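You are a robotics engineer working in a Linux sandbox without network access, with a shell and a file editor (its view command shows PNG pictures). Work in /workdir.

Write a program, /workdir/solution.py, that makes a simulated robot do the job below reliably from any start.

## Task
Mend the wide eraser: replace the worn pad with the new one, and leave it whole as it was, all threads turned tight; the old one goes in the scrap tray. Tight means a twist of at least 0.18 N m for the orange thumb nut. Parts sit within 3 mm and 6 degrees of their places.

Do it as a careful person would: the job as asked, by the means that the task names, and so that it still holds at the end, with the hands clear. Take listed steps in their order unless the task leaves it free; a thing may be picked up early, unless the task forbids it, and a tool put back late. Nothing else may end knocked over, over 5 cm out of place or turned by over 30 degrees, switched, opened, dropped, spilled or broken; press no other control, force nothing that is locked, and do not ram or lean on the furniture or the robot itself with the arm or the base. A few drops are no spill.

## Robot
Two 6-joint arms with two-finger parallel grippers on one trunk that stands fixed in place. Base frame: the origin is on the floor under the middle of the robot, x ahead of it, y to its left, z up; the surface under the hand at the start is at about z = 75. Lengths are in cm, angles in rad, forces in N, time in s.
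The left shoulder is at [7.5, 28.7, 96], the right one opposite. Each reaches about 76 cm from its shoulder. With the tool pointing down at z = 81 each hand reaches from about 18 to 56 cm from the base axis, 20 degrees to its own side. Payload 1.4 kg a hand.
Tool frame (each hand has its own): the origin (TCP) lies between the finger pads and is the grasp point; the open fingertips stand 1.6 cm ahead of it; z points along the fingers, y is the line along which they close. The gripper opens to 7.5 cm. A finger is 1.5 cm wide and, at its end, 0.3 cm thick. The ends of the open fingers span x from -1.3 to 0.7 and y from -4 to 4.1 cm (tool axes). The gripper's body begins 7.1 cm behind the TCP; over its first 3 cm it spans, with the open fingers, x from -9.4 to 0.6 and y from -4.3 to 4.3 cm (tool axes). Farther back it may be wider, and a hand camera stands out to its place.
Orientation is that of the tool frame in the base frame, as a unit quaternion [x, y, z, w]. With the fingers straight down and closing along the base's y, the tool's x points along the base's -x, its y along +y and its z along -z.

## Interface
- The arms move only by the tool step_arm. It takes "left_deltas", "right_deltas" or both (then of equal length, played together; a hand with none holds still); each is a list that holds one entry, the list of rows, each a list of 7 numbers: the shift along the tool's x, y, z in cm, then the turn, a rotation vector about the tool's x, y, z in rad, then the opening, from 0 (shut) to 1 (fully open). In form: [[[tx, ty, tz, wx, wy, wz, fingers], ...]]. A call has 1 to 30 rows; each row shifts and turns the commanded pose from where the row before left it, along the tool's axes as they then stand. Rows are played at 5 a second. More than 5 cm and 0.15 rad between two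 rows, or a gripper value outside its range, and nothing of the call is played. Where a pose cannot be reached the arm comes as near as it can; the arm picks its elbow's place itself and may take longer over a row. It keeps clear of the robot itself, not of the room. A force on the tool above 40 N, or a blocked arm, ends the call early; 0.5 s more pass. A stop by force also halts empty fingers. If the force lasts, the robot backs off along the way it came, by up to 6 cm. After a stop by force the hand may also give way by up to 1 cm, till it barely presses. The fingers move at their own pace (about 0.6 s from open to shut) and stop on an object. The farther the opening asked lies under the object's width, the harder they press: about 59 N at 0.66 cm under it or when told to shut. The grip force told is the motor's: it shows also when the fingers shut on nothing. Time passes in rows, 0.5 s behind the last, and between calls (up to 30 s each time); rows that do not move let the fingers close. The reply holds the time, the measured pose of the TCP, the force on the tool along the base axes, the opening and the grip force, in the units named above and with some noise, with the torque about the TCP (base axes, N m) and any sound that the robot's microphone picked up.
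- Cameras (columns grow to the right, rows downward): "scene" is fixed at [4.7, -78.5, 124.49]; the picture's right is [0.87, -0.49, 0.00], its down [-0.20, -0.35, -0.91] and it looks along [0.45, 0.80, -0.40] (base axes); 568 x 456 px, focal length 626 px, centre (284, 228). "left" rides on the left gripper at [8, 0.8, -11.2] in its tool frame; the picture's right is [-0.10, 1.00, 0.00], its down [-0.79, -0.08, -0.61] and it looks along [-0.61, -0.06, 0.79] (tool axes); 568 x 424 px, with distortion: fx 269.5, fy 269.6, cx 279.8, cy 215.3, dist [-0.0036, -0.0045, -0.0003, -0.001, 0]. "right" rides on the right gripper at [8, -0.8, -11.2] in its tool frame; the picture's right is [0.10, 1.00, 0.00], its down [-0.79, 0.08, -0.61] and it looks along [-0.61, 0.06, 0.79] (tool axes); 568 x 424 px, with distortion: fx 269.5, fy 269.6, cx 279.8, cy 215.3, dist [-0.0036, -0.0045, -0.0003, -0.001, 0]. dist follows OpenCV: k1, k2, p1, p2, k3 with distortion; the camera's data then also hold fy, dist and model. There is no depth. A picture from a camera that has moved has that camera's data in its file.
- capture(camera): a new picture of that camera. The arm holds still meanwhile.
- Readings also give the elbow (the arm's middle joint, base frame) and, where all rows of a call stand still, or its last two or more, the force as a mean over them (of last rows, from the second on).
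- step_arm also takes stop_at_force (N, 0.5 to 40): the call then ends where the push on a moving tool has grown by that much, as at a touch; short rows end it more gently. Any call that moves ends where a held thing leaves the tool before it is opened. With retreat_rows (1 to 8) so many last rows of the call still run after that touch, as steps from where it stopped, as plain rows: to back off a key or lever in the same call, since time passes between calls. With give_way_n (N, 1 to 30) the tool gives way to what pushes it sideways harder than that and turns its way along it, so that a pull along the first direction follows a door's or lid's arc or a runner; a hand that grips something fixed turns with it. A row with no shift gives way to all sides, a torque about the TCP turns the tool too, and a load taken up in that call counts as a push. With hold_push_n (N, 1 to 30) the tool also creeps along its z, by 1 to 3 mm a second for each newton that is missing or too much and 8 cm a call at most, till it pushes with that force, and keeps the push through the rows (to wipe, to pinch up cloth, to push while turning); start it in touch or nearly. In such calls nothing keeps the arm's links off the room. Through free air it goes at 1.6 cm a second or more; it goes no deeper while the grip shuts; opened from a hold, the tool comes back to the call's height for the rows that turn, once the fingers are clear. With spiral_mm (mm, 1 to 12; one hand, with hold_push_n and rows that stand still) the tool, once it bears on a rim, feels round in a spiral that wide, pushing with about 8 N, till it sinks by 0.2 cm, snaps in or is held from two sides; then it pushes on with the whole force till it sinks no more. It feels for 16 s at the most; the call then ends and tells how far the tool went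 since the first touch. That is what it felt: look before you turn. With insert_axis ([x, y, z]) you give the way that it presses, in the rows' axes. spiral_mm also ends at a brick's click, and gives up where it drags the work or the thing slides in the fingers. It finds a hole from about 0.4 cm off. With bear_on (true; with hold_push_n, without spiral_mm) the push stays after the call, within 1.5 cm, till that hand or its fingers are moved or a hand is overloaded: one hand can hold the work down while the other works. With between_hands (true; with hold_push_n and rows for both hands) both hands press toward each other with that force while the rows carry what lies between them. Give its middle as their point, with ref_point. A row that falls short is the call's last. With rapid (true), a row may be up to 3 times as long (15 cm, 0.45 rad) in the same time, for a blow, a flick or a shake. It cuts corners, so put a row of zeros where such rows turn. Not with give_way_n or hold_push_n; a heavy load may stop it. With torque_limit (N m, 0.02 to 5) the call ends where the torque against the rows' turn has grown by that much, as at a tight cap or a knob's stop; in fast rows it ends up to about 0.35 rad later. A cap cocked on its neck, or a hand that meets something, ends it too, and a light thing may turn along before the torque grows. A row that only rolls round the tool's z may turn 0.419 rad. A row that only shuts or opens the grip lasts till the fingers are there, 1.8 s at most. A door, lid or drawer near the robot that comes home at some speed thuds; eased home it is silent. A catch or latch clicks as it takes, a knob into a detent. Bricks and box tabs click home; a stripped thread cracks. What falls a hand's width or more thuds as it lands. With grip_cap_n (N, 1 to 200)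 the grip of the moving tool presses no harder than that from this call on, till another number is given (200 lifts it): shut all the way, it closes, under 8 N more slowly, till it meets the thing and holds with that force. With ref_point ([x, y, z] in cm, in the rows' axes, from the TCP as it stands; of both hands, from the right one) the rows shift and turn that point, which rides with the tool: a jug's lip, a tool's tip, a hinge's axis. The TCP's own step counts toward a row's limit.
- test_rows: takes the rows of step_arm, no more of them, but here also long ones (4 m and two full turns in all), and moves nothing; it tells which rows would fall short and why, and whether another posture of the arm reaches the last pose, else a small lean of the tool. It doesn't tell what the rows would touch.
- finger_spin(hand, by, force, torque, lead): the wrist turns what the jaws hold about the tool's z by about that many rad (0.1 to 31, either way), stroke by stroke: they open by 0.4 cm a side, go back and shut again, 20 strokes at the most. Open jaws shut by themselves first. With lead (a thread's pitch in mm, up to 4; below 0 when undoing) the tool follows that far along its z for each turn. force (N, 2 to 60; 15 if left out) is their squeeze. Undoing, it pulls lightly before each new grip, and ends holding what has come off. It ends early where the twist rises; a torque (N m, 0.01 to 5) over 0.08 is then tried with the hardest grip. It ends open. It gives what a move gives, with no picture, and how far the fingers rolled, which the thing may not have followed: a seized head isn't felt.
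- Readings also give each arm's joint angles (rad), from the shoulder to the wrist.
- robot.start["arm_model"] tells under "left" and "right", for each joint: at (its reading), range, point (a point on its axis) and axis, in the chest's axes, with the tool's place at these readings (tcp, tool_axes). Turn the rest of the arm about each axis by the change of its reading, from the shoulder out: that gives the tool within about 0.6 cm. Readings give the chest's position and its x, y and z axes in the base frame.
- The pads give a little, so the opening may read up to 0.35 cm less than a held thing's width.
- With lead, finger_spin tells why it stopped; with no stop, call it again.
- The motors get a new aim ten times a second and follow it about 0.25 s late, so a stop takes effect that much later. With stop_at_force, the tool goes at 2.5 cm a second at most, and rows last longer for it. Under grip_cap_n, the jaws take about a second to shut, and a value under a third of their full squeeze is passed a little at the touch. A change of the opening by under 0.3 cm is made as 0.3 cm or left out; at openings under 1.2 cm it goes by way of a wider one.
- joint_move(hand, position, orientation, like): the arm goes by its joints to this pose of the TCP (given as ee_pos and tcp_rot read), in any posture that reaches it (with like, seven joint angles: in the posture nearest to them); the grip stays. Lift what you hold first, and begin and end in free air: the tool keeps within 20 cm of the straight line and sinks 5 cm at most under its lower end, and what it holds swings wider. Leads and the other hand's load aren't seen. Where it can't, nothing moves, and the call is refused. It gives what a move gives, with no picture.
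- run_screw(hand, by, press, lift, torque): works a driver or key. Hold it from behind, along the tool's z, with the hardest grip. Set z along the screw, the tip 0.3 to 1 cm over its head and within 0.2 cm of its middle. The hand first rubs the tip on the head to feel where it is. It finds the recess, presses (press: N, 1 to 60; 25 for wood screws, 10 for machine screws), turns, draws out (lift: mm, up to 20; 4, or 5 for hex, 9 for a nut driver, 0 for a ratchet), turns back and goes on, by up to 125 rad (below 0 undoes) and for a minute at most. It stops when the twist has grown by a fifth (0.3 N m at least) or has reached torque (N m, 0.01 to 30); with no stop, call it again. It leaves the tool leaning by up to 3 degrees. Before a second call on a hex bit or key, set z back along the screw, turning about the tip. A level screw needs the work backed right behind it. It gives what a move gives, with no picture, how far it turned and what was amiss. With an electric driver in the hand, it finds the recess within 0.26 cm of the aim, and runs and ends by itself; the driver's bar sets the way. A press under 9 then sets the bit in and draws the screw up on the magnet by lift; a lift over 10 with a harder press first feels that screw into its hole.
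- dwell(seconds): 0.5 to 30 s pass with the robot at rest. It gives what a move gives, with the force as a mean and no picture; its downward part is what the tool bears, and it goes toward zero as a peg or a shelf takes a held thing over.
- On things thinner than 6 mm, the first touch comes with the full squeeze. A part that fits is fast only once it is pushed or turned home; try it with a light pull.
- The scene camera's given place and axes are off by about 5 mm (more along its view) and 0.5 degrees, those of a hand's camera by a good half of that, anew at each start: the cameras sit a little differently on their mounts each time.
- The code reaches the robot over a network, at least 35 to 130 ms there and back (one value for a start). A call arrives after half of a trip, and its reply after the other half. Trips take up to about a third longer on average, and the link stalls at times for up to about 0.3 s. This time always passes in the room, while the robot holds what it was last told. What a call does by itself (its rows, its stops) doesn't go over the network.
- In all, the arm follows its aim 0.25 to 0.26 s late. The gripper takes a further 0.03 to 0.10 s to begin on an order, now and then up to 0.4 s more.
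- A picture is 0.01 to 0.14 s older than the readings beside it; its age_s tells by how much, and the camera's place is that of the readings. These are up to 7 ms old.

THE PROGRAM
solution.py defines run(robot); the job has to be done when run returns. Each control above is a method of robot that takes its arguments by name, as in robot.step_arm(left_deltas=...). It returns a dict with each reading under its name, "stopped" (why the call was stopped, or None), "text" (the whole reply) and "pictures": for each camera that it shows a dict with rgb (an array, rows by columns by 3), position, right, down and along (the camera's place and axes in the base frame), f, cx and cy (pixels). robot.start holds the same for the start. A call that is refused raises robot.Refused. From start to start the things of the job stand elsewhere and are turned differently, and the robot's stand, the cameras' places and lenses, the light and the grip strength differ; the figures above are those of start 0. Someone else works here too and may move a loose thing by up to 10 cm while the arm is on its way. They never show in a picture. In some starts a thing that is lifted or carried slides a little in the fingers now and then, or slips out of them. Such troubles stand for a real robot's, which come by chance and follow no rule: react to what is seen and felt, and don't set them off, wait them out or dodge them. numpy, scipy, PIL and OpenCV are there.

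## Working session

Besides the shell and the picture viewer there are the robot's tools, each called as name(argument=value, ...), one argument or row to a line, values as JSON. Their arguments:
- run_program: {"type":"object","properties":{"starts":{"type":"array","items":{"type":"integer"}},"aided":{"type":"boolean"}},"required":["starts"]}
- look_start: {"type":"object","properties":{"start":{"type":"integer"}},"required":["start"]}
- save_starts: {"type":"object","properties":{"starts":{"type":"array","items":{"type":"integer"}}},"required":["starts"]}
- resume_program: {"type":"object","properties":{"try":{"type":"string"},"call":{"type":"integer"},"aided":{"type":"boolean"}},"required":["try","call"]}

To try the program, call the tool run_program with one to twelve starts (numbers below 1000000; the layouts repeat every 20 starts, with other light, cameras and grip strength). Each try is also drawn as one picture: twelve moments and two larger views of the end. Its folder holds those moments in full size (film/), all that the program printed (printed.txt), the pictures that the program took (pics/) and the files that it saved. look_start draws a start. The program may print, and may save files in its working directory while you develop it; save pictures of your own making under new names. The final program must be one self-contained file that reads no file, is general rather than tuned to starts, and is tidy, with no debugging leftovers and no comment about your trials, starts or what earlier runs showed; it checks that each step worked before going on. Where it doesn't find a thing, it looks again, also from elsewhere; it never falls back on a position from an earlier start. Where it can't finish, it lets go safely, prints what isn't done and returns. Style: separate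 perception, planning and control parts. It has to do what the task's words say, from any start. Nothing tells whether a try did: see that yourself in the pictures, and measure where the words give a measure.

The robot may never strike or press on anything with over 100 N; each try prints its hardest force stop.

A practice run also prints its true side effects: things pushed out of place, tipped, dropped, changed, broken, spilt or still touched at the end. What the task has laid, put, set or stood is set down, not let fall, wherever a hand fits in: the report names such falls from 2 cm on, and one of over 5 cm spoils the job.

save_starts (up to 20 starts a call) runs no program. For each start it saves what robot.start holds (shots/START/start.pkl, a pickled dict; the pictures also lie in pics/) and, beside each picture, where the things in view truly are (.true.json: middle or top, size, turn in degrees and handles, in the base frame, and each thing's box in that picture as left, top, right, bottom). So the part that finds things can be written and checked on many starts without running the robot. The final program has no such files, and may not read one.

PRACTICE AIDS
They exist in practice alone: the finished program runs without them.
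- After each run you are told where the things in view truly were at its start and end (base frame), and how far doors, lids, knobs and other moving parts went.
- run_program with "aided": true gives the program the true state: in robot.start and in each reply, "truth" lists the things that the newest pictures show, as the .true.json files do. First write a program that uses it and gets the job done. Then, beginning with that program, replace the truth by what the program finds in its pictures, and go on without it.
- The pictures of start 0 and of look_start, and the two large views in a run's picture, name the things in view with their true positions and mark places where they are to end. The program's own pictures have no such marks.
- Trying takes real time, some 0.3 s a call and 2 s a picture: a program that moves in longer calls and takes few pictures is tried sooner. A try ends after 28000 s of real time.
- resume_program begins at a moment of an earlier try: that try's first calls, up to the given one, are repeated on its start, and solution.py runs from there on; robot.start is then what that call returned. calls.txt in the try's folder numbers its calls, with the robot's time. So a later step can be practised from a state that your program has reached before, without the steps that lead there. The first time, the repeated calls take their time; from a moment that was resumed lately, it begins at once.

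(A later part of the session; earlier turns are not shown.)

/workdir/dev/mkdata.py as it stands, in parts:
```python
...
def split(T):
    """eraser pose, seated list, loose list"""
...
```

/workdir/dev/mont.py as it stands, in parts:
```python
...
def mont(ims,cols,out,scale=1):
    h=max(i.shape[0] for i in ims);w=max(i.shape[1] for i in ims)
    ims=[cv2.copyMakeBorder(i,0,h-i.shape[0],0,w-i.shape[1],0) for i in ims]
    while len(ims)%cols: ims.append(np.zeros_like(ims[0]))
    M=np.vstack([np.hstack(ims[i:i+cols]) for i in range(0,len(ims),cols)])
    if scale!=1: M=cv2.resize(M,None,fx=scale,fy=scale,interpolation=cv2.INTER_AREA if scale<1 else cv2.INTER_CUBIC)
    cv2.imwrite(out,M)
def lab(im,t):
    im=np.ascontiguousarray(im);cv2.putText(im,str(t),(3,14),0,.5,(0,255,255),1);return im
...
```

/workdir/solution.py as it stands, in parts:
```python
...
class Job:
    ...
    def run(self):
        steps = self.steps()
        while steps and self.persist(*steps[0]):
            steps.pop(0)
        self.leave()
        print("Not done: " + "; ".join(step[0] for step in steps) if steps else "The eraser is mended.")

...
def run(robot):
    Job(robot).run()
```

```bash
cd /workdir/dev; md5sum ../solution.py; ./py - <<'E'
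from mont import *
def last(run,a,b=None):
    fs=sorted(glob.glob('/workdir/runs/%s/pics/*.png'%run),key=lambda f:int(os.path.basename(f).split('_')[0]))[a:b];out=[]
    for f in fs:
        im=cv2.imread(f);out.append(lab(cv2.resize(cv2.convertScaleAbs(im,alpha=100/im.mean()),None,fx=.6,fy=.6,interpolation=cv2.INTER_AREA),run[-3:]+' '+os.path.basename(f)[:-4]))
    return out
mont(last('030_start136',-10,-2)+last('030_start133',-5,-1),4,'/workdir/v/a.png')
E
cat ../src/e_kinematics.py | sed -n 1,70p
```

```text
3ad71f3153cadee947d64ec69731d62e  ../solution.py


# ======================================================================================
# Perception: where the hands truly are
# ======================================================================================

SIDES = {"left": 1, "right": -1}
JOINT_RANGE = np.array([[-2.583, 3.019], [-0.33, 2.059], [0.035, 3.054], [-1.536, 1.536],
                        [0.035, 3.107], [-2.059, 2.059]])
SHOULDER_OUT, UPPER_ARM, FOREARM, FOREARM_BEND, WRIST_LINK = 2.0, 26.4, 25.224, 0.2402, 7.4
WRIST_TO_TCP = np.array([4.4, 0.0, 16.63])


def arm_base(side):
    return np.array([6.0, 30.0 * SIDES[side], 96.0])


def arm_chain(side, joints):
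    """The places of shoulder, elbow, forearm's end and wrist, and the tool's pose."""
    sign = SIDES[side]
    swivel = rot(Z * -sign * joints[0])
    pitches = np.cumsum(joints[1:4]) - [0, FOREARM_BEND, 0]
    links = [SHOULDER_OUT * X] + [length * np.array([np.sin(pitch), 0, np.cos(pitch)])
                                  for length, pitch in zip((UPPER_ARM, FOREARM, WRIST_LINK), pitches)]
    points = arm_base(side) + np.cumsum(links, axis=0) @ swivel.T
    axes = swivel @ rot(Y * pitches[2]) @ rot(X * sign * (np.pi / 2 - joints[4])) @ rot(Z * -sign * joints[5])
    return points, pose(points[3] + axes @ WRIST_TO_TCP, axes)


def tool_at(side, joints):
    return arm_chain(side, joints)[1]


def joints_for(side, tool):
    """The joint angles for a tool pose or a stack of them, and the length that the arm has to spare."""
    sign = SIDES[side]
    wrist = place_of(tool) - tool[..., :3, :3] @ WRIST_TO_TCP - arm_base(side)
    outward = unit(wrist * [1, 1, 0])
    leftward = outward[..., [1, 0, 2]] * [-1, 1, 0]
    ahead, aside, along = (tool[..., :3, k] for k in range(3))
    pitch = np.arctan2(dot(along, outward), along[..., 2]) % (2 * np.pi)
    out = dot(wrist, outward) - SHOULDER_OUT - WRIST_LINK * np.sin(pitch)
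    up = wrist[..., 2] - WRIST_LINK * np.cos(pitch)
    bend = np.arccos(np.clip((out ** 2 + up ** 2 - UPPER_ARM ** 2 - FOREARM ** 2) / (2 * UPPER_ARM * FOREARM), -1, 1))
    shoulder = np.arctan2(out, up) - np.arctan2(FOREARM * np.sin(bend), UPPER_ARM + FOREARM * np.cos(bend))
    elbow = bend + FOREARM_BEND
    level = np.cos(pitch)[..., None] * outward - np.sin(pitch)[..., None] * Z
    joints = [-sign * np.arctan2(outward[..., 1], outward[..., 0]), shoulder, elbow, pitch - shoulder - elbow,
              np.arccos(np.clip(-sign * dot(along, leftward), -1, 1)), sign * np.arctan2(dot(aside, level), dot(ahead, level))]
    return np.stack(joints, axis=-1), UPPER_ARM + FOREARM - np.hypot(out, up)


class Estimate:
    """A Kalman filter for how each arm differs from its readings and for the eraser's place.

    An arm has joint offsets, sag at shoulder and elbow, a shift of its foot, and a small rest
    that holds only near the pose at which it was last seen."""

    ARM_DOUBT = np.array([0.02, 0.02, 0.025, 0.06, 0.05, 0.06, 0.012, 0.012, 1.2, 1.0, 0.6,
                          0.09, 0.09, 0.09, 0.003, 0.003, 0.002])
    OFFSETS, SAG, FOOT, REST = slice(0, 6), slice(6, 8), slice(8, 11), slice(11, 17)
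    ERASER = slice(34, 37)

    def __init__(self):
        self.state = np.zeros(37)
        self.doubt = np.diag(np.square([*self.ARM_DOUBT, *self.ARM_DOUBT, 50.0, 50.0, 3.0]))
        self.last_seen = {}

    def restore(self, other):
        self.state, self.doubt = other.state.copy(), other.doubt.copy()
```

View /workdir/v/a.png

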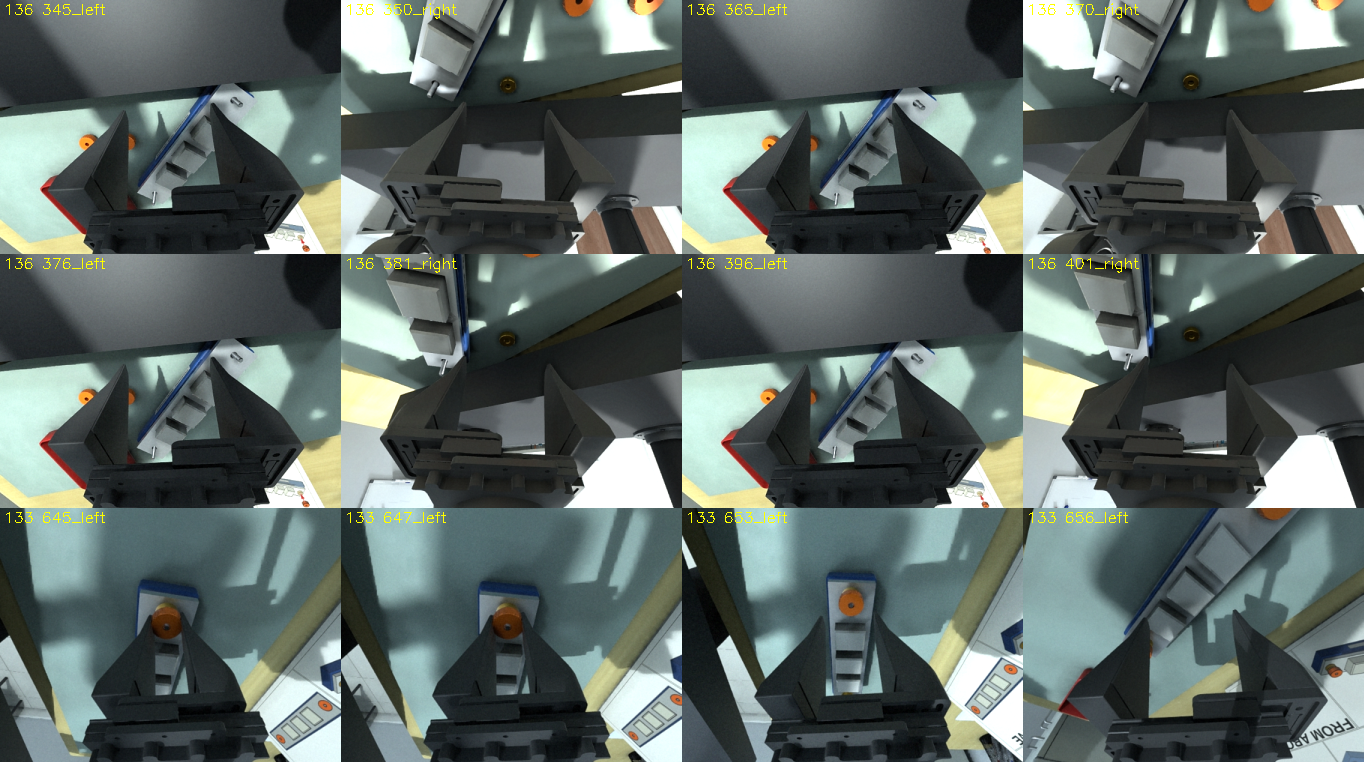

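```bash
cd /workdir; md5sum solution.py; wc -l solution.py src/*.py; ls runs | tail -30
```

```text
3ad71f3153cadee947d64ec69731d62e  solution.py
  2292 solution.py
   113 src/a_geometry.py
   158 src/b_solids.py
   124 src/b_tparts.py
   243 src/c_fit.py
   162 src/d_search.py
   137 src/e_kinematics.py
   364 src/f_world.py
   307 src/g_plan.py
   139 src/h_control.py
   222 src/i_skills.py
   162 src/j_nuts.py
   161 src/k_job.py
  4584 total
028_start112
028_start113
028_start114
028_start115
028_start116
028_start117
028_start118
028_start119
028_start120
028_start121
029_start122
029_start123
029_start124
029_start125
029_start126
029_start127
029_start128
029_start129
029_start130
029_start131
030_start132
030_start133
030_start134
030_start135
030_start136
030_start137
030_start138
030_start139
030_start140
030_start141
```

```bash
cd /workdir; cat src/g_plan.py
```

```text
# ======================================================================================
# Planning: room for the hands
# ======================================================================================

DOWN = np.diag([-1.0, 1.0, -1.0])
TILTS = (0.0, 0.17, 0.33, 0.48, 0.62, -0.17, -0.33)
JOINT_STIFFNESS = np.array([80.0, 80.0, 80.0, 10.0, 10.0, 10.0])
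PRESS = 20.0
PLAY, LEAST_PLAY = 2.1, 1.1
FINGERTIPS = np.array([(0.64, 0.0, 1.57), (-0.45, 0.0, 1.57)])
HAND_BALLS = np.array([(-0.5, 2.2, -0.7, 2.7), (8.4, 0.0, -13.0, 2.6), (-8.1, 3.3, -6.8, 3.0),
                       (-0.3, 3.6, -5.7, 2.7), (-3.3, 2.3, -5.2, 3.8)])
PLINTH_CORNER, FOOT_RADIUS, FOOT_TOP = (14.9, 42.4, 85.8), 4.9, 101.4


def facing(heading, tilt=0.0):
    """The tool's axes with the fingers down and the camera behind them, then tilted to point along heading."""
    return rot(Z * heading) @ rot(-Y * tilt) @ DOWN


def heading_of(tool):
    return np.arctan2(-tool[0, 1], tool[1, 1])


def bearing_of(side, point):
    way = point - arm_base(side)
    return np.arctan2(way[1], way[0])


def grip_on(kind, heading, tilt):
    """The tool's pose in the frame of a thing that it grips."""
    axes = facing(heading, tilt)
    pinch = axes @ [0.1 + 0.5 * tilt, 0.0, 1.2]
    return pose((-pinch[0], -pinch[1], kind.tip_height - (FINGERTIPS @ axes[2]).min()), axes)


def grips_at(kind, hold, tilt):
    headings = np.arange(0, 2 * np.pi - 0.01, kind.symmetry) + hold.crosswise * np.pi / 2
    return np.array([shift(hold.x, hold.y) @ grip_on(kind, heading, tilt) for heading in headings])


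@functools.lru_cache(maxsize=None)
def hand_points(opening):
    """Points on the underside of the fingers, the gripper's body and the camera, in the tool's frame."""
    points = []
    for back in (*np.arange(0, 5.7, 0.4), 7.0):
        wing, thick = -0.5 - 0.9 * back, 0.3 + 0.3 * back
        rim = [(wing, y) for y in np.linspace(0, thick, 2 + int(thick / 0.6))] + [(x, y) for x in (wing / 2, 0.7) for y in (0, thick)]
        points += [(x, side * (opening / 2 + y), 1.57 - back) for x, y in rim for side in (1, -1)]
    points += itertools.product(np.linspace(-9.4, 0.8, 7), np.linspace(-4.5, 4.5, 6), [-6.9])
    points += itertools.product((5.5, 8.0, 10.5), (-2.8, 0.0, 2.8), (-9.6, -13.0))
    return np.array(points)


def underside(kind):
    """Points on the lower edges of a thing."""
    length, width = np.array(kind.size[:2]) / 2
    if kind.round:
        return length * Cylinder.fan(10)
    corners = np.array([(length, width, 0), (-length, width, 0), (-length, -width, 0), (length, -width, 0)])
    return np.vstack([corners, *(along_line(a, b, 0.9)[0] for a, b in zip(corners, np.roll(corners, 1, axis=0)))])


def body_clearance(tools):
    """How far the hand, taken as a few balls, stays from the robot's plinth and the feet of its arms."""
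    balls = np.vstack([HAND_BALLS, HAND_BALLS * [1, -1, 1, 1]])
    x, y, z = np.moveaxis(apply(tools, balls[:, :3]), -1, 0)
    plinth = np.stack([x - PLINTH_CORNER[0], np.abs(y) - PLINTH_CORNER[1], z - PLINTH_CORNER[2]])
    foot = np.stack([np.hypot(x - arm_base("left")[0], np.abs(y) - arm_base("left")[1]) - FOOT_RADIUS, z - FOOT_TOP])
    gaps = [norm(np.maximum(past, 0), axis=0) + np.minimum(past.max(axis=0), 0) for past in (plinth, foot)]
    return (np.minimum(*gaps) - balls[:, 3]).min(axis=-1)


def is_blinded(tools):
    """Whether the plinth hides from a hand's camera what lies at its fingertips."""
    tip, camera = np.moveaxis(apply(tools, [(1.5, 0.0, 1.8), (8.0, 0.0, -11.2)]), -2, 0)
    share = np.clip((PLINTH_TOP - tip[..., 2]) / (camera[..., 2] - tip[..., 2]), 0, 1)
    return tip[..., 0] + share * (camera[..., 0] - tip[..., 0]) < PLINTH_EDGE + 0.7


def joint_slack(joints):
    return np.minimum(joints - JOINT_RANGE[:, 0], JOINT_RANGE[:, 1] - joints).min(axis=-1)


def pressing(side, joints, force):
    """The joint angles to ask for, so that the soft arm at joints bears straight down with a force."""
    drops = [(tool_at(side, joints + step) @ PINCH - tool_at(side, joints) @ PINCH)[2, 3] for step in 1e-5 * np.eye(6)]
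    return joints - force * np.array(drops) / 1e-3 / JOINT_STIFFNESS


# ======================================================================================
# Planning: which hand does what, and along which way
# ======================================================================================


@dataclass
class Move:
    """A hand, its grip on a thing, and the pose to which it brings the thing."""
    side: str
    grip: np.ndarray
    goal: np.ndarray


@dataclass
class Sweep:
    """The headings between which a hand can turn a nut."""
    side: str
    tilt: float
    low: float
    high: float


@dataclass
class Goals:
    """Poses that a thing may be brought to, with what speaks against each."""
    poses: np.ndarray
    costs: np.ndarray


class Planner:
    def __init__(self, world):
        self.world = world
        self.reserved, self.mishaps = [], []

    def terrain(self, spare, *without, extra=()):
        return Terrain([*self.world.bodies(without, hands=False), *extra], self.world.board, spare)

    def strain(self, side, tools, margin=0.04):
        """What speaks against each tool pose, earlier mishaps there too; infinite where the arm cannot take it."""
        joints, spare = self.world.estimate.true_joints(side, tools)
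        slack = np.min([joint_slack(joints), spare / 6, body_clearance(tools) / 12], axis=0)
        cost = 0.03 / np.maximum(slack, 0.01) + 0.1 * np.abs(joints[..., 5]) + (np.maximum(spare - 24, 0) / 12) ** 2
        for mishap in (tool for hand, tool in self.mishaps if hand == side):
            apart, turned = norm(tools[..., :2, 3] - mishap[:2, 3], axis=-1), norm(tools[..., :3, :3] - mishap[:3, :3], axis=(-2, -1))
            cost = cost + 0.6 * np.exp(-(apart / 3) ** 2 - (turned / 0.6) ** 2)
        return np.where(slack > margin, cost, np.inf)

    def joints(self, side, tool):
        """The joint readings for a true tool pose; where the wrist lacks range the tool leans outward."""
        for _ in range(15):
            joints, spare = self.world.estimate.true_joints(side, tool)
            lack = max(joints[3] - JOINT_RANGE[3, 1] + 0.025, (0.2 - spare) / 10)
            if lack < 0.002:
                break
            axis = rot(Z * bearing_of(side, place_of(tool))) @ -Y
            tool = pose(place_of(tool), rot(axis * min(0.4 * lack, 0.08)) @ tool[:3, :3])
        return np.clip(joints, JOINT_RANGE[:, 0] + 0.02, JOINT_RANGE[:, 1] - 0.02)

    def glide(self, side, start, end, step, swing=0.12):
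        """Poses from start to end, straight in space and turning the way that the wrist can."""
        change = joints_for(side, end)[0] - joints_for(side, start)[0]
        turned = SIDES[side] * (change[5] - change[0])
        turned += wrap(heading_of(end) - heading_of(start) - turned)
        lean = rotvec((rot(Z * turned) @ start[:3, :3]).T @ end[:3, :3])
        way = place_of(end) - place_of(start)
        count = int(np.ceil(max(norm(way) / step, (abs(turned) + norm(lean)) / swing, 1e-6)))
        return np.array([pose(place_of(start) + s * way, rot(Z * s * turned) @ start[:3, :3] @ rot(s * lean))
                         for s in np.linspace(0, 1, count + 1)])

    def route(self, side, end, opening):
        """Poses that take the hand over all that stands on its way; what it carries is kept low."""
        start, load = self.world.tool(side), self.world.held_by(side)
        points = hand_points(round(opening, 1))
        if load:
            points = np.vstack([points, apply(load.placed, underside(load.kind))])
        line = self.glide(side, start, end, 1.3 if load else 3.5, 0.1 if load else 0.25)
        for _ in range(3):
            line[1:-1, 0, 3] += np.maximum(1.0 - body_clearance(line[1:-1]), 0)
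        needed = (1.3 if load else 1.5) - self.terrain(1.3 if load else 2.5).headroom(line, points)
        if not load:
            needed = np.maximum(needed, BOARD_Z + 7.0 - apply(line, points)[..., 2].min(axis=1))
        heights = np.pad(line[:, 2, 3] + needed, 1, "edge")
        heights = np.max([heights[:-2], heights[1:-1], heights[2:], line[:, 2, 3] * (not load)], axis=0)
        heights = np.minimum(np.maximum.accumulate(np.maximum(heights, [start[2, 3]] + [0] * (len(line) - 1))),
                             np.maximum.accumulate(np.maximum(heights[::-1], [end[2, 3]] + [0] * (len(line) - 1)))[::-1])
        line[:, 2, 3] = heights
        corners = [start, *line, end]
        return [tool for a, b in zip(corners, corners[1:]) if norm(a - b) > 0.01
                for tool in self.glide(side, a, b, 1.6 if load else 3.8, 0.3)[1:]]

    def rest_pose(self, side):
        return pose((23.0, 39.0 * SIDES[side], 100.0), facing(0.3 * SIDES[side]))

    def viewpoints(self, point, distance, sides):
        """Hands and poses from which a point shows clear of the fingers, the easiest first."""
        terrain, options = self.terrain(3.0), []
        for side, swing, tilt in itertools.product(sides, np.arange(-1.6, 1.7, 0.4), (0.0, 0.2, 0.4, -0.2)):
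            axes = facing(bearing_of(side, point) + swing, tilt)
            tool = pose(point - axes @ apply(self.world.mounts[side], distance * unit(np.array([0, -0.3, 1])))[0], axes)
            tool[2, 3] = max(tool[2, 3], BOARD_Z + 10.0)
            cost = self.strain(side, tool) + abs(tilt)
            if np.isfinite(cost) and terrain.headroom(tool, hand_points(FULL_OPENING)) > 2.0:
                options.append((cost, side, tool))
        return [option[1:] for option in sorted(options, key=lambda option: option[0])]

    def sweeps(self, nut):
        """Ways to turn a nut, those with the longest strokes first."""
        stud, terrain, options = place_of(self.world.eraser @ nut.seat), self.terrain(0.3, nut), []
        for side, tilt in itertools.product(SIDES, TILTS):
            headings = bearing_of(side, stud) + np.arange(-2.3, 2.35, 0.1)
            tools = np.array([pose(stud) @ grip_on(NUT, heading, tilt) for heading in headings])
            costs = self.strain(side, tools) + self.strain(side, raised(tools, 2.0))
            joints = self.world.estimate.true_joints(side, tools)[0]
            pressed = np.array([pressing(side, angles, PRESS) for angles in joints])
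            usable = np.isfinite(costs) & (terrain.headroom(tools, hand_points(4.4)) > 0) & (joint_slack(pressed) > 0.03)
            run = longest_run(usable & (body_clearance(np.array([tool_at(side, angles) for angles in pressed])) > 0.5))[1:-1]
            if len(run) > 6:
                low, high = headings[run[[0, -1]]]
                options.append((4 / (high - low) + 2 * abs(tilt) + 0.5 * np.median(costs[run]), Sweep(side, tilt, low, high)))
        return [sweep for _, sweep in sorted(options, key=lambda option: option[0])]

    def effort(self, side, width, tools, terrains, lenient=False):
        """What speaks against taking up or letting go of a thing so wide with the tool at each of tools."""
        margin, graze = (0.0, 0.45) if lenient else (0.04, 0.03)
        costs = self.strain(side, tools, margin) + 0.5 * self.strain(side, raised(tools, 4.5), margin) + 2.0 * is_blinded(tools)
        for terrain, play, cost in ((terrains[0], 0.0, np.inf), (terrains[0], LEAST_PLAY, np.inf),
                                    (terrains[0], PLAY, 3.0), (terrains[1], PLAY, 0.5)):
            usable = np.flatnonzero(np.isfinite(costs))
            costs[usable[terrain.headroom(tools[usable], hand_points(width + play)) < -graze]] += cost
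        return costs

    def terrains(self, thing):
        """What a hand at a thing must keep clear of, and what it had better."""
        return self.terrain(0.35, thing), self.terrain(1.1, thing)

    def opening(self, thing, grip):
        """How far to open the fingers round a thing; less where there is little room."""
        terrain, width = self.terrain(0.35, thing), thing.kind.width_in(grip)
        wide, narrow = (terrain.headroom(self.world.pose_of(thing) @ grip, hand_points(width + play)) for play in (PLAY, LEAST_PLAY))
        return width + (LEAST_PLAY if wide < min(narrow, 0.0) - 0.3 else PLAY)

    def takes(self, thing, terrains, lenient):
        """The best grips on a thing for each hand and tilt, as (cost, hand, grip); cramped ones if there are no others."""
        start, takes = self.world.pose_of(thing), []
        for side, tilt in itertools.product(SIDES, TILTS):
            options = []
            for hold in thing.kind.holds:
                grips = grips_at(thing.kind, hold, tilt)
                costs = self.effort(side, hold.width, start @ grips, terrains, lenient) + hold.cost + 2 * abs(tilt) + 0.3 * (tilt < 0)
                options += [(cost, side, grip) for cost, grip in zip(costs, grips) if np.isfinite(cost)]
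            takes += sorted(options, key=lambda option: option[0])[:3]
        return takes if takes or lenient else self.takes(thing, terrains, True)

    def moves(self, thing, goals):
        """Ways to bring a thing to one of goals, the easiest first."""
        start, terrains, held, options = self.world.pose_of(thing), self.terrains(thing), thing.holder in SIDES, []
        for cost, side, grip in [(0.0, thing.holder, inv(thing.placed))] if held else self.takes(thing, terrains, thing.perched):
            costs = cost + goals.costs + self.effort(side, thing.kind.width_in(grip), goals.poses @ grip, terrains, held)
            costs += 0.05 * np.arccos(np.clip(goals.poses[:, :3, 0] @ start[:3, 0], -1, 1))
            options += [(costs[k], Move(side, grip, goals.poses[k])) for k in np.argsort(costs)[:3] if np.isfinite(costs[k])]
        return [move for _, move in sorted(options, key=lambda option: option[0])]

    def seat_goals(self, thing):
        yaws = [0.0] if thing.kind is FRAME else np.arange(0, 2 * np.pi - 0.01, thing.kind.symmetry)
        poses = np.array([self.world.eraser @ thing.seat @ turn(Z * yaw) for yaw in yaws])
        return Goals(poses, np.zeros(len(poses)))

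    def tray_goals(self):
        spots = list(itertools.product((-2.0, 0.0, 2.0), (-1.5, 0.0, 1.5), [TRAY_FLOOR], np.arange(12) * np.pi / 6))
        return Goals(np.array([self.world.tray.placed @ flat(*spot) for spot in spots]), 0.25 * norm(np.array(spots)[:, :2], axis=1))

    def free_places(self, thing):
        """Where on the board there is room for a thing; the nearer to where it is, the better."""
        start, kind, long = self.world.pose_of(thing), thing.kind, thing.kind is FRAME
        steps = np.linspace(-32, 32, 33)
        yaws = np.arange(-6, 7) * np.pi / 12 if long else np.arange(-6, 6) * np.pi / 6
        turned = np.array([flat(*start[:2, 3], BOARD_Z, yaw_of(start) + yaw) for yaw in yaws])
        shifts = np.array([shift(x, y) for x, y in itertools.product(steps, steps)])
        poses = (shifts[:, None] @ turned).reshape(-1, 4, 4)
        costs = 0.06 * norm(shifts[:, :2, 3], axis=1)[:, None] + 0.8 * long * np.abs(yaws)
        terrain = self.terrain(1.4, thing) if long else self.terrain(2.4, thing, extra=self.reserved)
        rims = apply(poses, underside(kind))
        free = (terrain.headroom(poses, underside(kind)) > -0.1) & (rims[..., 0].min(axis=1) > PLINTH_EDGE + 2)
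        free &= self.world.over_edge(rims).max(axis=1) < (-1.0 if long else -3.0)
        for pad in (other for other in self.world.things if other is not thing and other.holder == "board"):
            if pad.kind in (NEW_PAD, WORN_PAD):
                free &= norm(rims[..., :2] - pad.placed[:2, 3], axis=-1).min(axis=1) > 5.0
        return Goals(poses[free], costs.ravel()[free] + 0.06 * np.maximum(PLINTH_EDGE + 10 - poses[free, 0, 3], 0))

    def parking_goals(self, thing):
        places = self.free_places(thing)
        best = np.argsort(places.costs)[:1500]
        return Goals(places.poses[best], places.costs[best])

    def relay_goals(self, thing, goals):
        """Places on the board from which some hand can bring a thing on to goals."""
        places, terrains = self.free_places(thing), self.terrains(thing)
        onward = np.full(len(places.poses), np.inf)
        for side, tilt, hold in itertools.product(SIDES, TILTS[:4], thing.kind.holds):
            for grip in grips_at(thing.kind, hold, tilt)[::6 if thing.kind.round else 1]:
                last = (goals.costs + self.effort(side, hold.width, goals.poses @ grip, terrains)).min(initial=np.inf) + 2 * tilt
                if np.isfinite(last):
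                    onward = np.minimum(onward, last + hold.cost + self.effort(side, hold.width, places.poses @ grip, terrains))
        return Goals(places.poses, 0.3 * places.costs + onward)

    def reserve_for(self, thing):
        """Keep a parking place free for a thing that has yet to come off."""
        moves = self.moves(thing, self.parking_goals(thing)) if thing.holder == "eraser" else []
        self.reserved = [(thing.kind.solids(), move.goal) for move in moves[:1]]


def longest_run(flags):
    """The indices of the longest unbroken series of true flags."""
    runs = [list(group) for flag, group in itertools.groupby(range(len(flags)), lambda k: bool(flags[k])) if flag]
    return np.array(max(runs, key=len, default=[]), int)
```

```bash
cd /workdir; cat src/k_job.py; cat runs/030_start136/printed.txt; ls runs/030_start136
```

```text
# ======================================================================================
# The job
# ======================================================================================

ATTEMPTS = 7


class Job:
    """Takes the eraser apart, changes the pad and builds it up again."""

    def __init__(self, robot):
        self.world = World(Link(robot))
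        self.handler = Handler(self.world)
        self.planner = self.handler.planner

    def steps(self):
        world = self.world
        nuts, washers = (list(zip(("first", "second"), things)) for things in (world.nuts, world.washers))
        steps = [("find the eraser, the new pad and the tray", self.survey)]
        steps += [(f"take off the {end} nut", self.unscrew, nut) for end, nut in nuts]
        steps += [(f"take off the {end} washer", self.park, washer) for end, washer in washers[::-1]]
        steps += [("take off the frame", self.park, world.frame), ("put the worn pad in the scrap tray", self.scrap),
                  ("seat the new pad", self.seat, world.new_pad), ("check the outer pads", self.check_outer_pads),
                  ("put on the frame", self.seat, world.frame)]
        steps += [(f"put on the {end} washer", self.seat, washer) for end, washer in washers]
        for end, nut in nuts[::-1]:
            steps += [(f"put on the {end} nut", self.seat, nut), (f"tighten the {end} nut", self.tighten, nut)]
        return steps + [("check the mended eraser", self.inspect)]

    def run(self):
        steps = self.steps()
        while steps and self.persist(*steps[0]):
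            steps.pop(0)
        self.leave()
        print("Not done: " + "; ".join(step[0] for step in steps) if steps else "The eraser is mended.")

    def persist(self, name, step, *arguments):
        """Try a step several times; a refused call or a fit that breaks down is a setback like any other."""
        for _ in range(ATTEMPTS):
            try:
                step(*arguments)
                return True
            except (Setback, self.world.link.robot.Refused, ValueError) as setback:
                print(f"While trying to {name}: {setback}.")
                self.planner.mishaps += [(side, self.world.tool(side)) for side in SIDES]
        return False

    def find_lost(self):
        """Look for what is not where it was; with a full hand, only for what cannot wait.

        An eraser that turns out not to have moved merely shows faintly in this light."""
        world, before = self.world, place_of(self.world.eraser)
        if world.missed_by:
            self.handler.find(BODY)
            if norm(place_of(world.eraser) - before) < 0.5:
                world.faintest *= 0.75
        for thing in world.things:
            if thing.holder is None and (thing is world.tray or not any(map(world.held_by, SIDES))):
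                self.handler.find(thing)

    def survey(self):
        world = self.world
        for camera in (*SIDES, "scene"):
            world.look(camera)
            world.map_board()
            for thing in (world.tray, world.new_pad):
                if world.eraser_known and thing.holder is None:
                    world.follow(thing)
        if not world.eraser_known:
            self.handler.find(BODY)
        for thing in (world.new_pad, world.tray):
            thing.doubt = JUST_FOUND
            self.handler.find(thing)
            world.map_board()

    def unscrew(self, nut):
        self.find_lost()
        if nut.holder == "eraser" and nut.placed[2, 3] < NUT_FREE:
            Spanner(self.handler, nut).undo()
        try:
            self.park(nut)
        except Stuck:
            nut.placed = shift(nut.seat[0, 3], 0, NUT_FREE - 0.2 * THREAD_PITCH)
            raise

    def take_up(self, thing, goals_for):
        """Get a thing into a hand that can bring it to one of its goals, by way of the board if need be."""
        for _ in range(4):
            self.find_lost()
            goals = goals_for(thing)
            move = self.handler.choose(thing, goals)
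            stopover = None if move else self.handler.choose(thing, self.planner.relay_goals(thing, goals))
            if not move and not stopover:
                break
            if thing.holder not in SIDES:
                self.handler.pick(thing, move or stopover)
            if move:
                return move
            self.handler.put(thing, stopover)
        if thing.holder == "board":
            self.world.lose(thing)
        raise Setback(f"no hand can bring the {thing.kind.name} to its place")

    def park(self, thing):
        self.find_lost()
        if not thing.lies_flat:
            self.planner.reserve_for(self.world.frame)
            self.handler.put(thing, self.take_up(thing, self.planner.parking_goals))

    def scrap(self):
        world, pad = self.world, self.world.worn_pad
        self.find_lost()
        if not world.in_tray(pad):
            self.handler.put(pad, self.take_up(pad, lambda _: self.planner.tray_goals()), world.tray)
        if not world.in_tray(pad):
            raise Setback("the worn pad is not seen in the tray")

    def seat(self, thing):
        self.handler.insert(thing, self.take_up(thing, self.planner.seat_goals))
        self.world.look(self.world.eye)
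        if not self.handler.sits(thing):
            raise Setback(f"the {thing.kind.name} does not sit right")

    def check_outer_pads(self):
        for pad in self.world.outer_pads:
            if pad.holder != "eraser" or not self.handler.sits(pad):
                self.seat(pad)

    def tighten(self, nut):
        self.find_lost()
        twist = Spanner(self.handler, nut).do_up()
        if twist < TWIST_ENOUGH:
            raise Setback(f"the nut has taken only {twist:.2f} N m")
        nut.seated()
        self.world.look(self.world.eye)
        if not any(is_slight(off, 0.3) for off in self.handler.offsets(nut)):
            raise Setback("the nut is not seen to have gone down")

    def inspect(self):
        world = self.world
        unseen = [*world.nuts, world.frame, world.new_pad, *world.outer_pads]
        for part in (world.new_pad, *world.nuts):
            for _ in self.handler.viewings(place_of(world.pose_of(part)), 19.0, 2):
                unseen = [thing for thing in unseen if not is_slight(world.offset_from_seat(thing), 0.3)]
                if not unseen:
                    return
        raise Setback(f"the {unseen[0].kind.name} is not seen in its place")

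    def leave(self):
        """Set down what a hand still holds, and take both hands away."""
        for side, arm in self.handler.arms.items():
            thing = self.world.held_by(side)
            if thing:
                self.persist(f"set down the {thing.kind.name}", self.handler.set_down, thing)
            self.persist(f"take the {side} hand away", arm.rest)


def run(robot):
    Job(robot).run()
While trying to put on the first washer: a thing lies elsewhere than was planned for.
While trying to put on the first washer: no hand can bring the washer to its place.
While trying to put on the first washer: no hand can bring the washer to its place.
While trying to put on the first washer: no hand can bring the washer to its place.
While trying to put on the first washer: no hand can bring the washer to its place.
While trying to put on the first washer: no hand can bring the washer to its place.
While trying to put on the first washer: no hand can bring the washer to its place.
Not done: put on the first washer; put on the second washer; put on the second nut; tighten the second nut; put on the first nut; tighten the first nut; check the mended eraser
calls.txt
film
film.png
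pics
printed.txt
solution.py
```

```bash
cd /workdir; cat src/h_control.py src/i_skills.py
```

```text
# ======================================================================================
# Control: one arm
# ======================================================================================


class Setback(Exception):
    """A step did not work out; it may be tried anew."""


class Stuck(Setback):
    """A part did not come off."""


class Arm:
    """Moves one hand to poses that it is truly to have.

    A slight shake of the joints frees them from their friction, so that they end where they are sent."""

    SHAKE = np.array([0.6, 1.0, -0.8, 0.8, 0.8, 0.8]) / 1000
    SETTLING = (9, -9, 7, -5, 0)
    TOUCH = 4.5

    def __init__(self, planner, side):
        self.planner, self.world, self.link, self.side = planner, planner.world, planner.world.link, side
        self.aim, self.jaws = self.link.reading(side), FULL_OPENING
        self.fell_short = False

    @property
    def tool(self):
        return self.world.tool(self.side)

    @property
    def opening(self):
        return self.link.read(self.side, "opening")

    def joints(self, tool):
        return self.planner.joints(self.side, tool)

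    def is_at(self, tool, aside, upright=None):
        miss = place_of(self.tool @ PINCH) - place_of(tool @ PINCH)
        return norm(miss[:2]) < aside and abs(miss[2]) < (upright or aside)

    def rows(self, steps, stretch):
        """Rows for steps, which are joint angles (None to stay) with an opening, and the pose they end at."""
        rows, last = [], self.aim
        for joints, jaws in steps:
            end = last if joints is None else tool_at(self.side, joints)
            twist = to_twist(inv(last) @ end)
            count = int(max(norm(twist[:3]) / 4.9, norm(twist[3:]) / 0.145) / stretch) + 1
            poses = [between(last, end, k / count) for k in range(count + 1)]
            rows += [[*to_twist(inv(a) @ b).round(6).tolist(), jaws / FULL_OPENING] for a, b in zip(poses, poses[1:])]
            last = end
        return rows, last

    def reaches(self, angles):
        """For each of some sets of joint angles, whether the robot finds nothing of itself in the way."""
        lead = np.linspace(joints_for(self.side, self.aim)[0], angles[0], 5)[1:-1]
        rows, _ = self.rows([(joints, self.jaws) for joints in [*lead, *angles]], 100)
        short = re.search(r"fall short: row ([\d, ]+)", self.link.ask("test_rows", **{f"{self.side}_deltas": [rows]}))
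        numbers = re.findall(r"\d+", short[1]) if short else []
        return np.array([str(len(lead) + k + 1) not in numbers for k in range(len(angles))])

    def can_take(self, tool):
        return self.reaches([self.joints(raised(tool, height)) for height in (2.0, -0.7)]).all()

    def play(self, steps, **options):
        rows, self.aim = self.rows(steps, 3 if options.get("rapid") else 1)
        self.fell_short = False
        for first in range(0, len(rows), 30):
            reply = self.link.call("step_arm", **{f"{self.side}_deltas": [rows[first:first + 30]]}, **options)
            self.fell_short = "out of reach" in reply["text"]
            if reply["stopped"] or self.fell_short:
                self.aim = self.link.reading(self.side)
                break
        self.jaws = steps[-1][1]
        self.check_hold()
        if reply["stopped"]:
            raise Setback(f"the {self.side} hand was stopped: {reply['stopped']}")

    def check_hold(self):
        thing, gone = self.world.held_by(self.side), "left the tool" in (self.link.reply["stopped"] or "")
        if thing and (gone or self.opening < 0.7 * thing.kind.width_in(inv(thing.placed)) - 0.3):
            self.world.lose(thing)
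            raise Setback(f"the {thing.kind.name} slipped out of the fingers")

    def follow(self, path, shakes, jaws=None):
        """Go along poses with a shake for each; shakes that are left over are done at the last pose."""
        angles = [self.joints(tool) for tool in path]
        angles += angles[-1:] * (len(shakes) - len(path))
        openings = [self.jaws if jaws is None or k < len(path) // 2 else jaws for k in range(len(angles))]
        self.play([(joints + shake * self.SHAKE, opening) for joints, shake, opening in zip(angles, shakes, openings)])

    def recentre(self):
        """In free air, what is left between command and reading is mostly an error of the command."""
        reading = self.link.reading(self.side)
        self.aim = between(self.aim, reading, 0.5 if norm(place_of(self.aim) - place_of(reading)) < 0.35 else 0.8)

    def travel(self, end, jaws=None):
        """Go through free air, over all that stands in the way."""
        if self.jaws < self.opening - 0.1 and not self.world.held_by(self.side):
            self.set_jaws(min(self.opening + 1.8, FULL_OPENING))
        for _ in range(2):
            path = self.planner.route(self.side, end, max(self.opening, jaws or 0)) or [end]
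            self.follow(path, [0] * len(path) + list(self.SETTLING), jaws)
            self.recentre()
            if not self.fell_short or self.is_at(end, 1.0):
                return
        raise Setback(f"the {self.side} hand cannot reach where it should")

    def settle(self, end, aside, upright):
        """Go straight to a pose nearby, in free air, and do so again while the hand ends too far off."""
        for _ in range(4):
            path = self.planner.glide(self.side, self.tool, end, 0.8)[1:]
            self.follow(path, [5 * (-1) ** k for k in range(len(path) - 1, 0, -1)] + list(self.SETTLING))
            if self.link.read(self.side, "wrist_force")[2] > self.TOUCH:
                if self.is_at(end, 0.6, 0.5):
                    return
                raise Setback(f"the {self.side} hand has met something")
            self.recentre()
            if self.is_at(end, aside, upright):
                return

    def creep(self, end, step=0.4):
        """Go straight and slowly toward a pose that may lie a little beyond what the hand meets."""
        path = self.planner.glide(self.side, self.tool, end, step)[1:]
        self.follow(path, [6 * (-1) ** k for k in range(len(path), 0, -1)] + [5, -3, 0])

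    def rise(self, height):
        path = self.planner.glide(self.side, self.tool, raised(self.tool, height), 1.2)[1:]
        self.follow(path, [0] * len(path))

    def set_jaws(self, opening, squeeze=200.0):
        self.play([(None, opening)], grip_cap_n=squeeze)

    def rest(self):
        if not self.is_at(self.planner.rest_pose(self.side), 5.0):
            self.travel(self.planner.rest_pose(self.side), FULL_OPENING)


# ======================================================================================
# Control: looking for things, taking them up and putting them down
# ======================================================================================

HOVER = 4.5
PECKS = np.array([(0, 0), (0, 0), (1, 0), (-1, 0), (0, 1), (0, -1), (2, 0), (-2, 0), (1, 1), (-1, -1), (1, -1), (-1, 1)])


class Handler:
    """Handles the things with both hands, and looks before and after each step."""

    def __init__(self, world):
        self.world, self.planner = world, Planner(world)
        self.arms = {side: Arm(self.planner, side) for side in SIDES}

    def use(self, side):
        """One arm, once the other is out of its way."""
        for other in self.arms.values():
            if other.side != side:
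                other.rest()
        return self.arms[side]

    def viewings(self, point, distance, count, sides=SIDES):
        """Take pictures of a point from up to count different sides, and pause after each."""
        used = []
        for side, tool in self.planner.viewpoints(point, distance, sides):
            if len(used) < count and all(abs(wrap(heading_of(tool) - heading)) > 0.7 for heading in used):
                arm = self.use(side)
                if arm.can_take(tool):
                    used.append(heading_of(tool))
                    arm.travel(tool, FULL_OPENING)
                    self.world.look(side)
                    yield

    def find(self, thing):
        """With empty hands, look for a thing (with BODY, the eraser) where it last was, and then all over the board."""
        world = self.world
        for other in world.things:
            self.set_down(other)
        last = thing.placed if thing is not BODY else world.eraser if world.eraser_known else None
        sides = [world.missed_by] if thing is BODY and world.missed_by else SIDES
        spots = [] if last is None else [(np.array([*last[:2, 3], BOARD_Z]), 24.0, 2, sides)]
        spots += [(apply(world.board, (along, 0, 0))[0], 32.0, 2) for along in (-12, 12, -28, 28, 0)]
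        for spot in spots:
            if any(world.eraser_in_view if thing is BODY else world.follow(thing) for _ in self.viewings(*spot)):
                return
        raise Setback(f"the {(thing if thing is BODY else thing.kind).name} is nowhere to be seen")

    def sight(self, arm, thing):
        """Look at a thing that should be in view."""
        self.world.look(arm.side)
        if thing is BODY or thing.holder == "eraser":
            if self.world.missed_by:
                raise Setback("the eraser is not where it was")
        elif self.world.follow(thing) is False:
            self.world.lose(thing)
            raise Setback(f"the {thing.kind.name} is not where it was")

    def hover(self, arm, thing, tool_for, jaws=None):
        """Bring the hand to a pose that is tied to a thing, and look whether that is still where it was."""
        planned = tool_for()
        arm.travel(planned, jaws)
        self.sight(arm, thing)
        self.expect(planned, tool_for())

    def align(self, arm, thing, tool_for, within, tries):
        """Correct the hand till it is, as seen, within so much to the side and in height."""
        for _ in range(tries):
            planned = tool_for()
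            if arm.is_at(planned, *within):
                return
            arm.settle(planned, *within)
            self.sight(arm, thing)
            self.expect(planned, tool_for())

    @staticmethod
    def expect(planned, needed):
        change = to_twist(inv(planned) @ needed)
        if norm(change[:3]) > 2.5 or norm(change[3:]) > 0.2:
            raise Setback("a thing lies elsewhere than was planned for")

    def choose(self, thing, goals):
        """The easiest way to bring a thing to one of goals that the robot can take, or None."""
        for move in self.planner.moves(thing, goals)[:12]:
            arm = self.use(move.side)
            if arm.can_take(self.world.pose_of(thing) @ move.grip) and arm.can_take(move.goal @ move.grip):
                return move
        return None

    def pick(self, thing, move):
        arm, world, kind, built_in = self.use(move.side), self.world, thing.kind, thing.holder == "eraser"

        def grip(height=0.1 * built_in + 0.2 * thing.perched):
            return raised(world.pose_of(thing) @ move.grip, height)

        opening = self.planner.opening(thing, move.grip)
        self.hover(arm, thing, lambda: grip(HOVER), opening)
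        self.align(arm, thing, lambda: grip(HOVER), (0.5, 1.0), 2)
        self.align(arm, thing, grip, (0.14, 0.09), 3)
        arm.set_jaws(0.0, kind.squeeze)
        if not -0.45 < arm.opening - kind.width_in(move.grip) < 0.06:
            arm.set_jaws(opening)
            raise Setback(f"the fingers did not get the {kind.name}")
        placed, low = thing.placed, arm.tool
        lift = 1.8 if thing.lies_flat else max(BOARD_Z + self.entry(thing) - world.pose_of(thing)[2, 3], 1.0) + 1.3
        world.grasped(thing, move.side, move.grip)
        world.estimate.loosen_eraser(0.1, 0.008)
        world.look(move.side)
        earlier = inv(world.camera()) @ world.eraser
        world.estimate.loosen_eraser(0.1, 0.008)
        arm.creep(raised(arm.tool, lift))
        if not built_in:
            world.look(move.side)
        elif world.look_after_lift(move.side, earlier):
            arm.creep(raised(low, -0.2))
            self.let_go(arm, thing, "eraser", placed)
            world.estimate.loosen_eraser(1.0, 0.1)
            raise Stuck(f"the eraser came up with the {kind.name}")
        arm.recentre()

    def let_go(self, arm, thing, holder, placed, doubt=None):
        opening = self.planner.opening(thing, inv(thing.placed))
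        thing.put(holder, placed, doubt)
        arm.set_jaws(opening)
        arm.rise(HOVER)

    def put(self, thing, move, base=None):
        """Set the held thing down on the board, or in base."""
        arm = self.arms[move.side]
        within_base = move.goal if base is None else inv(base.placed) @ move.goal

        def tool(height):
            return raised((within_base if base is None else base.placed @ within_base) @ inv(thing.placed), height)

        if base is None:
            arm.travel(tool(1.4))
            self.world.look(move.side)
        else:
            self.hover(arm, base, lambda: tool(HOVER))
        arm.creep(tool(-0.4 if base is None else -0.7), 0.5)
        landed = self.world.pose_of(thing)
        self.let_go(arm, thing, "board", flat(*landed[:2, 3], move.goal[2, 3], yaw_of(landed)), ON_BOARD)
        self.world.look(move.side)
        if self.world.follow(thing) is False:
            self.world.lose(thing)

    def set_down(self, thing):
        """Be rid of a held thing: at a free place, or else on whatever lies under it."""
        if thing.holder not in SIDES:
            return
        arm, move = self.arms[thing.holder], self.choose(thing, self.planner.parking_goals(thing))
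        if move:
            return self.put(thing, move)
        arm.creep(raised(arm.tool, -self.planner.terrain(0.0).headroom(self.world.pose_of(thing), underside(thing.kind))))
        self.let_go(arm, thing, None, self.world.pose_of(thing))

    @staticmethod
    def entry(thing):
        """The height over the eraser's underside at which a part first meets what takes it."""
        return FRAME_SEAT if thing.kind in (NEW_PAD, WORN_PAD) else STUD_TOP

    def insert(self, thing, move):
        """Lower the held part into its seat.

        Where it lands on the rim, it is lifted and tried a little aside, with a lead against the way that it strayed."""
        arm, world, entry = self.arms[move.side], self.world, self.entry(thing)
        seat = NUT_FREE if thing.kind is NUT else thing.seat[2, 3]
        yaw = yaw_of(inv(world.eraser) @ move.goal)
        yaw, lead = yaw if thing.kind.round else np.pi * round(yaw / np.pi), np.zeros(3)

        def tool(height, aside=(0, 0)):
            aimed = world.eraser @ flat(thing.seat[0, 3], 0, height, yaw) @ inv(thing.placed)
            return pose(rot(Z * heading_of(aimed)) @ [*aside, 0]) @ aimed

        def height():
            return (inv(world.eraser) @ world.pose_of(thing))[2, 3]

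        self.hover(arm, BODY, lambda: tool(STUD_TOP + 1.5))
        self.align(arm, BODY, lambda: tool(STUD_TOP + 0.65), (0.08, 0.25), 3)
        for aside in PECKS * (0.11 if entry < STUD_TOP else 0.17):
            self.align(arm, BODY, lambda: pose(lead) @ tool(entry + 0.55, aside), (0.06, 0.25), 3)
            for depth in sorted({max(entry - 1.1, seat - 0.45), seat - 0.45}, reverse=True):
                if height() > depth + 0.5:
                    arm.creep(pose(lead) @ tool(depth, aside), 0.35)
                if height() > depth + 0.68:
                    break
            world.estimate.loosen_eraser(0.1, 0.008)
            self.sight(arm, BODY)
            if height() < seat + 0.22:
                return self.let_go(arm, thing, "eraser", shift(thing.seat[0, 3], 0, seat))
            strayed = place_of(world.pose_of(thing)) - place_of(tool(height(), aside) @ thing.placed)
            lead = np.clip(lead - 0.45 * strayed, -0.2, 0.2)
            arm.creep(raised(arm.tool, entry + 0.8 - height()))
            world.estimate.loosen_eraser(0.1, 0.008)
            self.sight(arm, BODY)
        self.set_down(thing)
        raise Setback(f"the {thing.kind.name} did not go into its seat")

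    def offsets(self, thing):
        """How a part lies against its place: in the newest picture, and then from other sides."""
        yield self.world.offset_from_seat(thing)
        for _ in self.viewings(place_of(self.world.pose_of(thing)), 19.0, 3):
            yield self.world.offset_from_seat(thing)

    def sits(self, thing):
        """Whether a part is seen in its place on the eraser; if it lies askew, that is noted."""
        askew = None
        for off in self.offsets(thing):
            if is_slight(off, 0.42):
                return True
            askew = askew if off is None else off
        if askew is None:
            self.world.lose(thing)
        else:
            thing.put("board", self.world.pose_of(thing) @ askew, PERCHED)
        return False


def is_slight(off, height):
    return off is not None and norm(off[:2, 3]) < 0.3 and abs(off[2, 3]) < height and tilt_of(off) < 0.1
```

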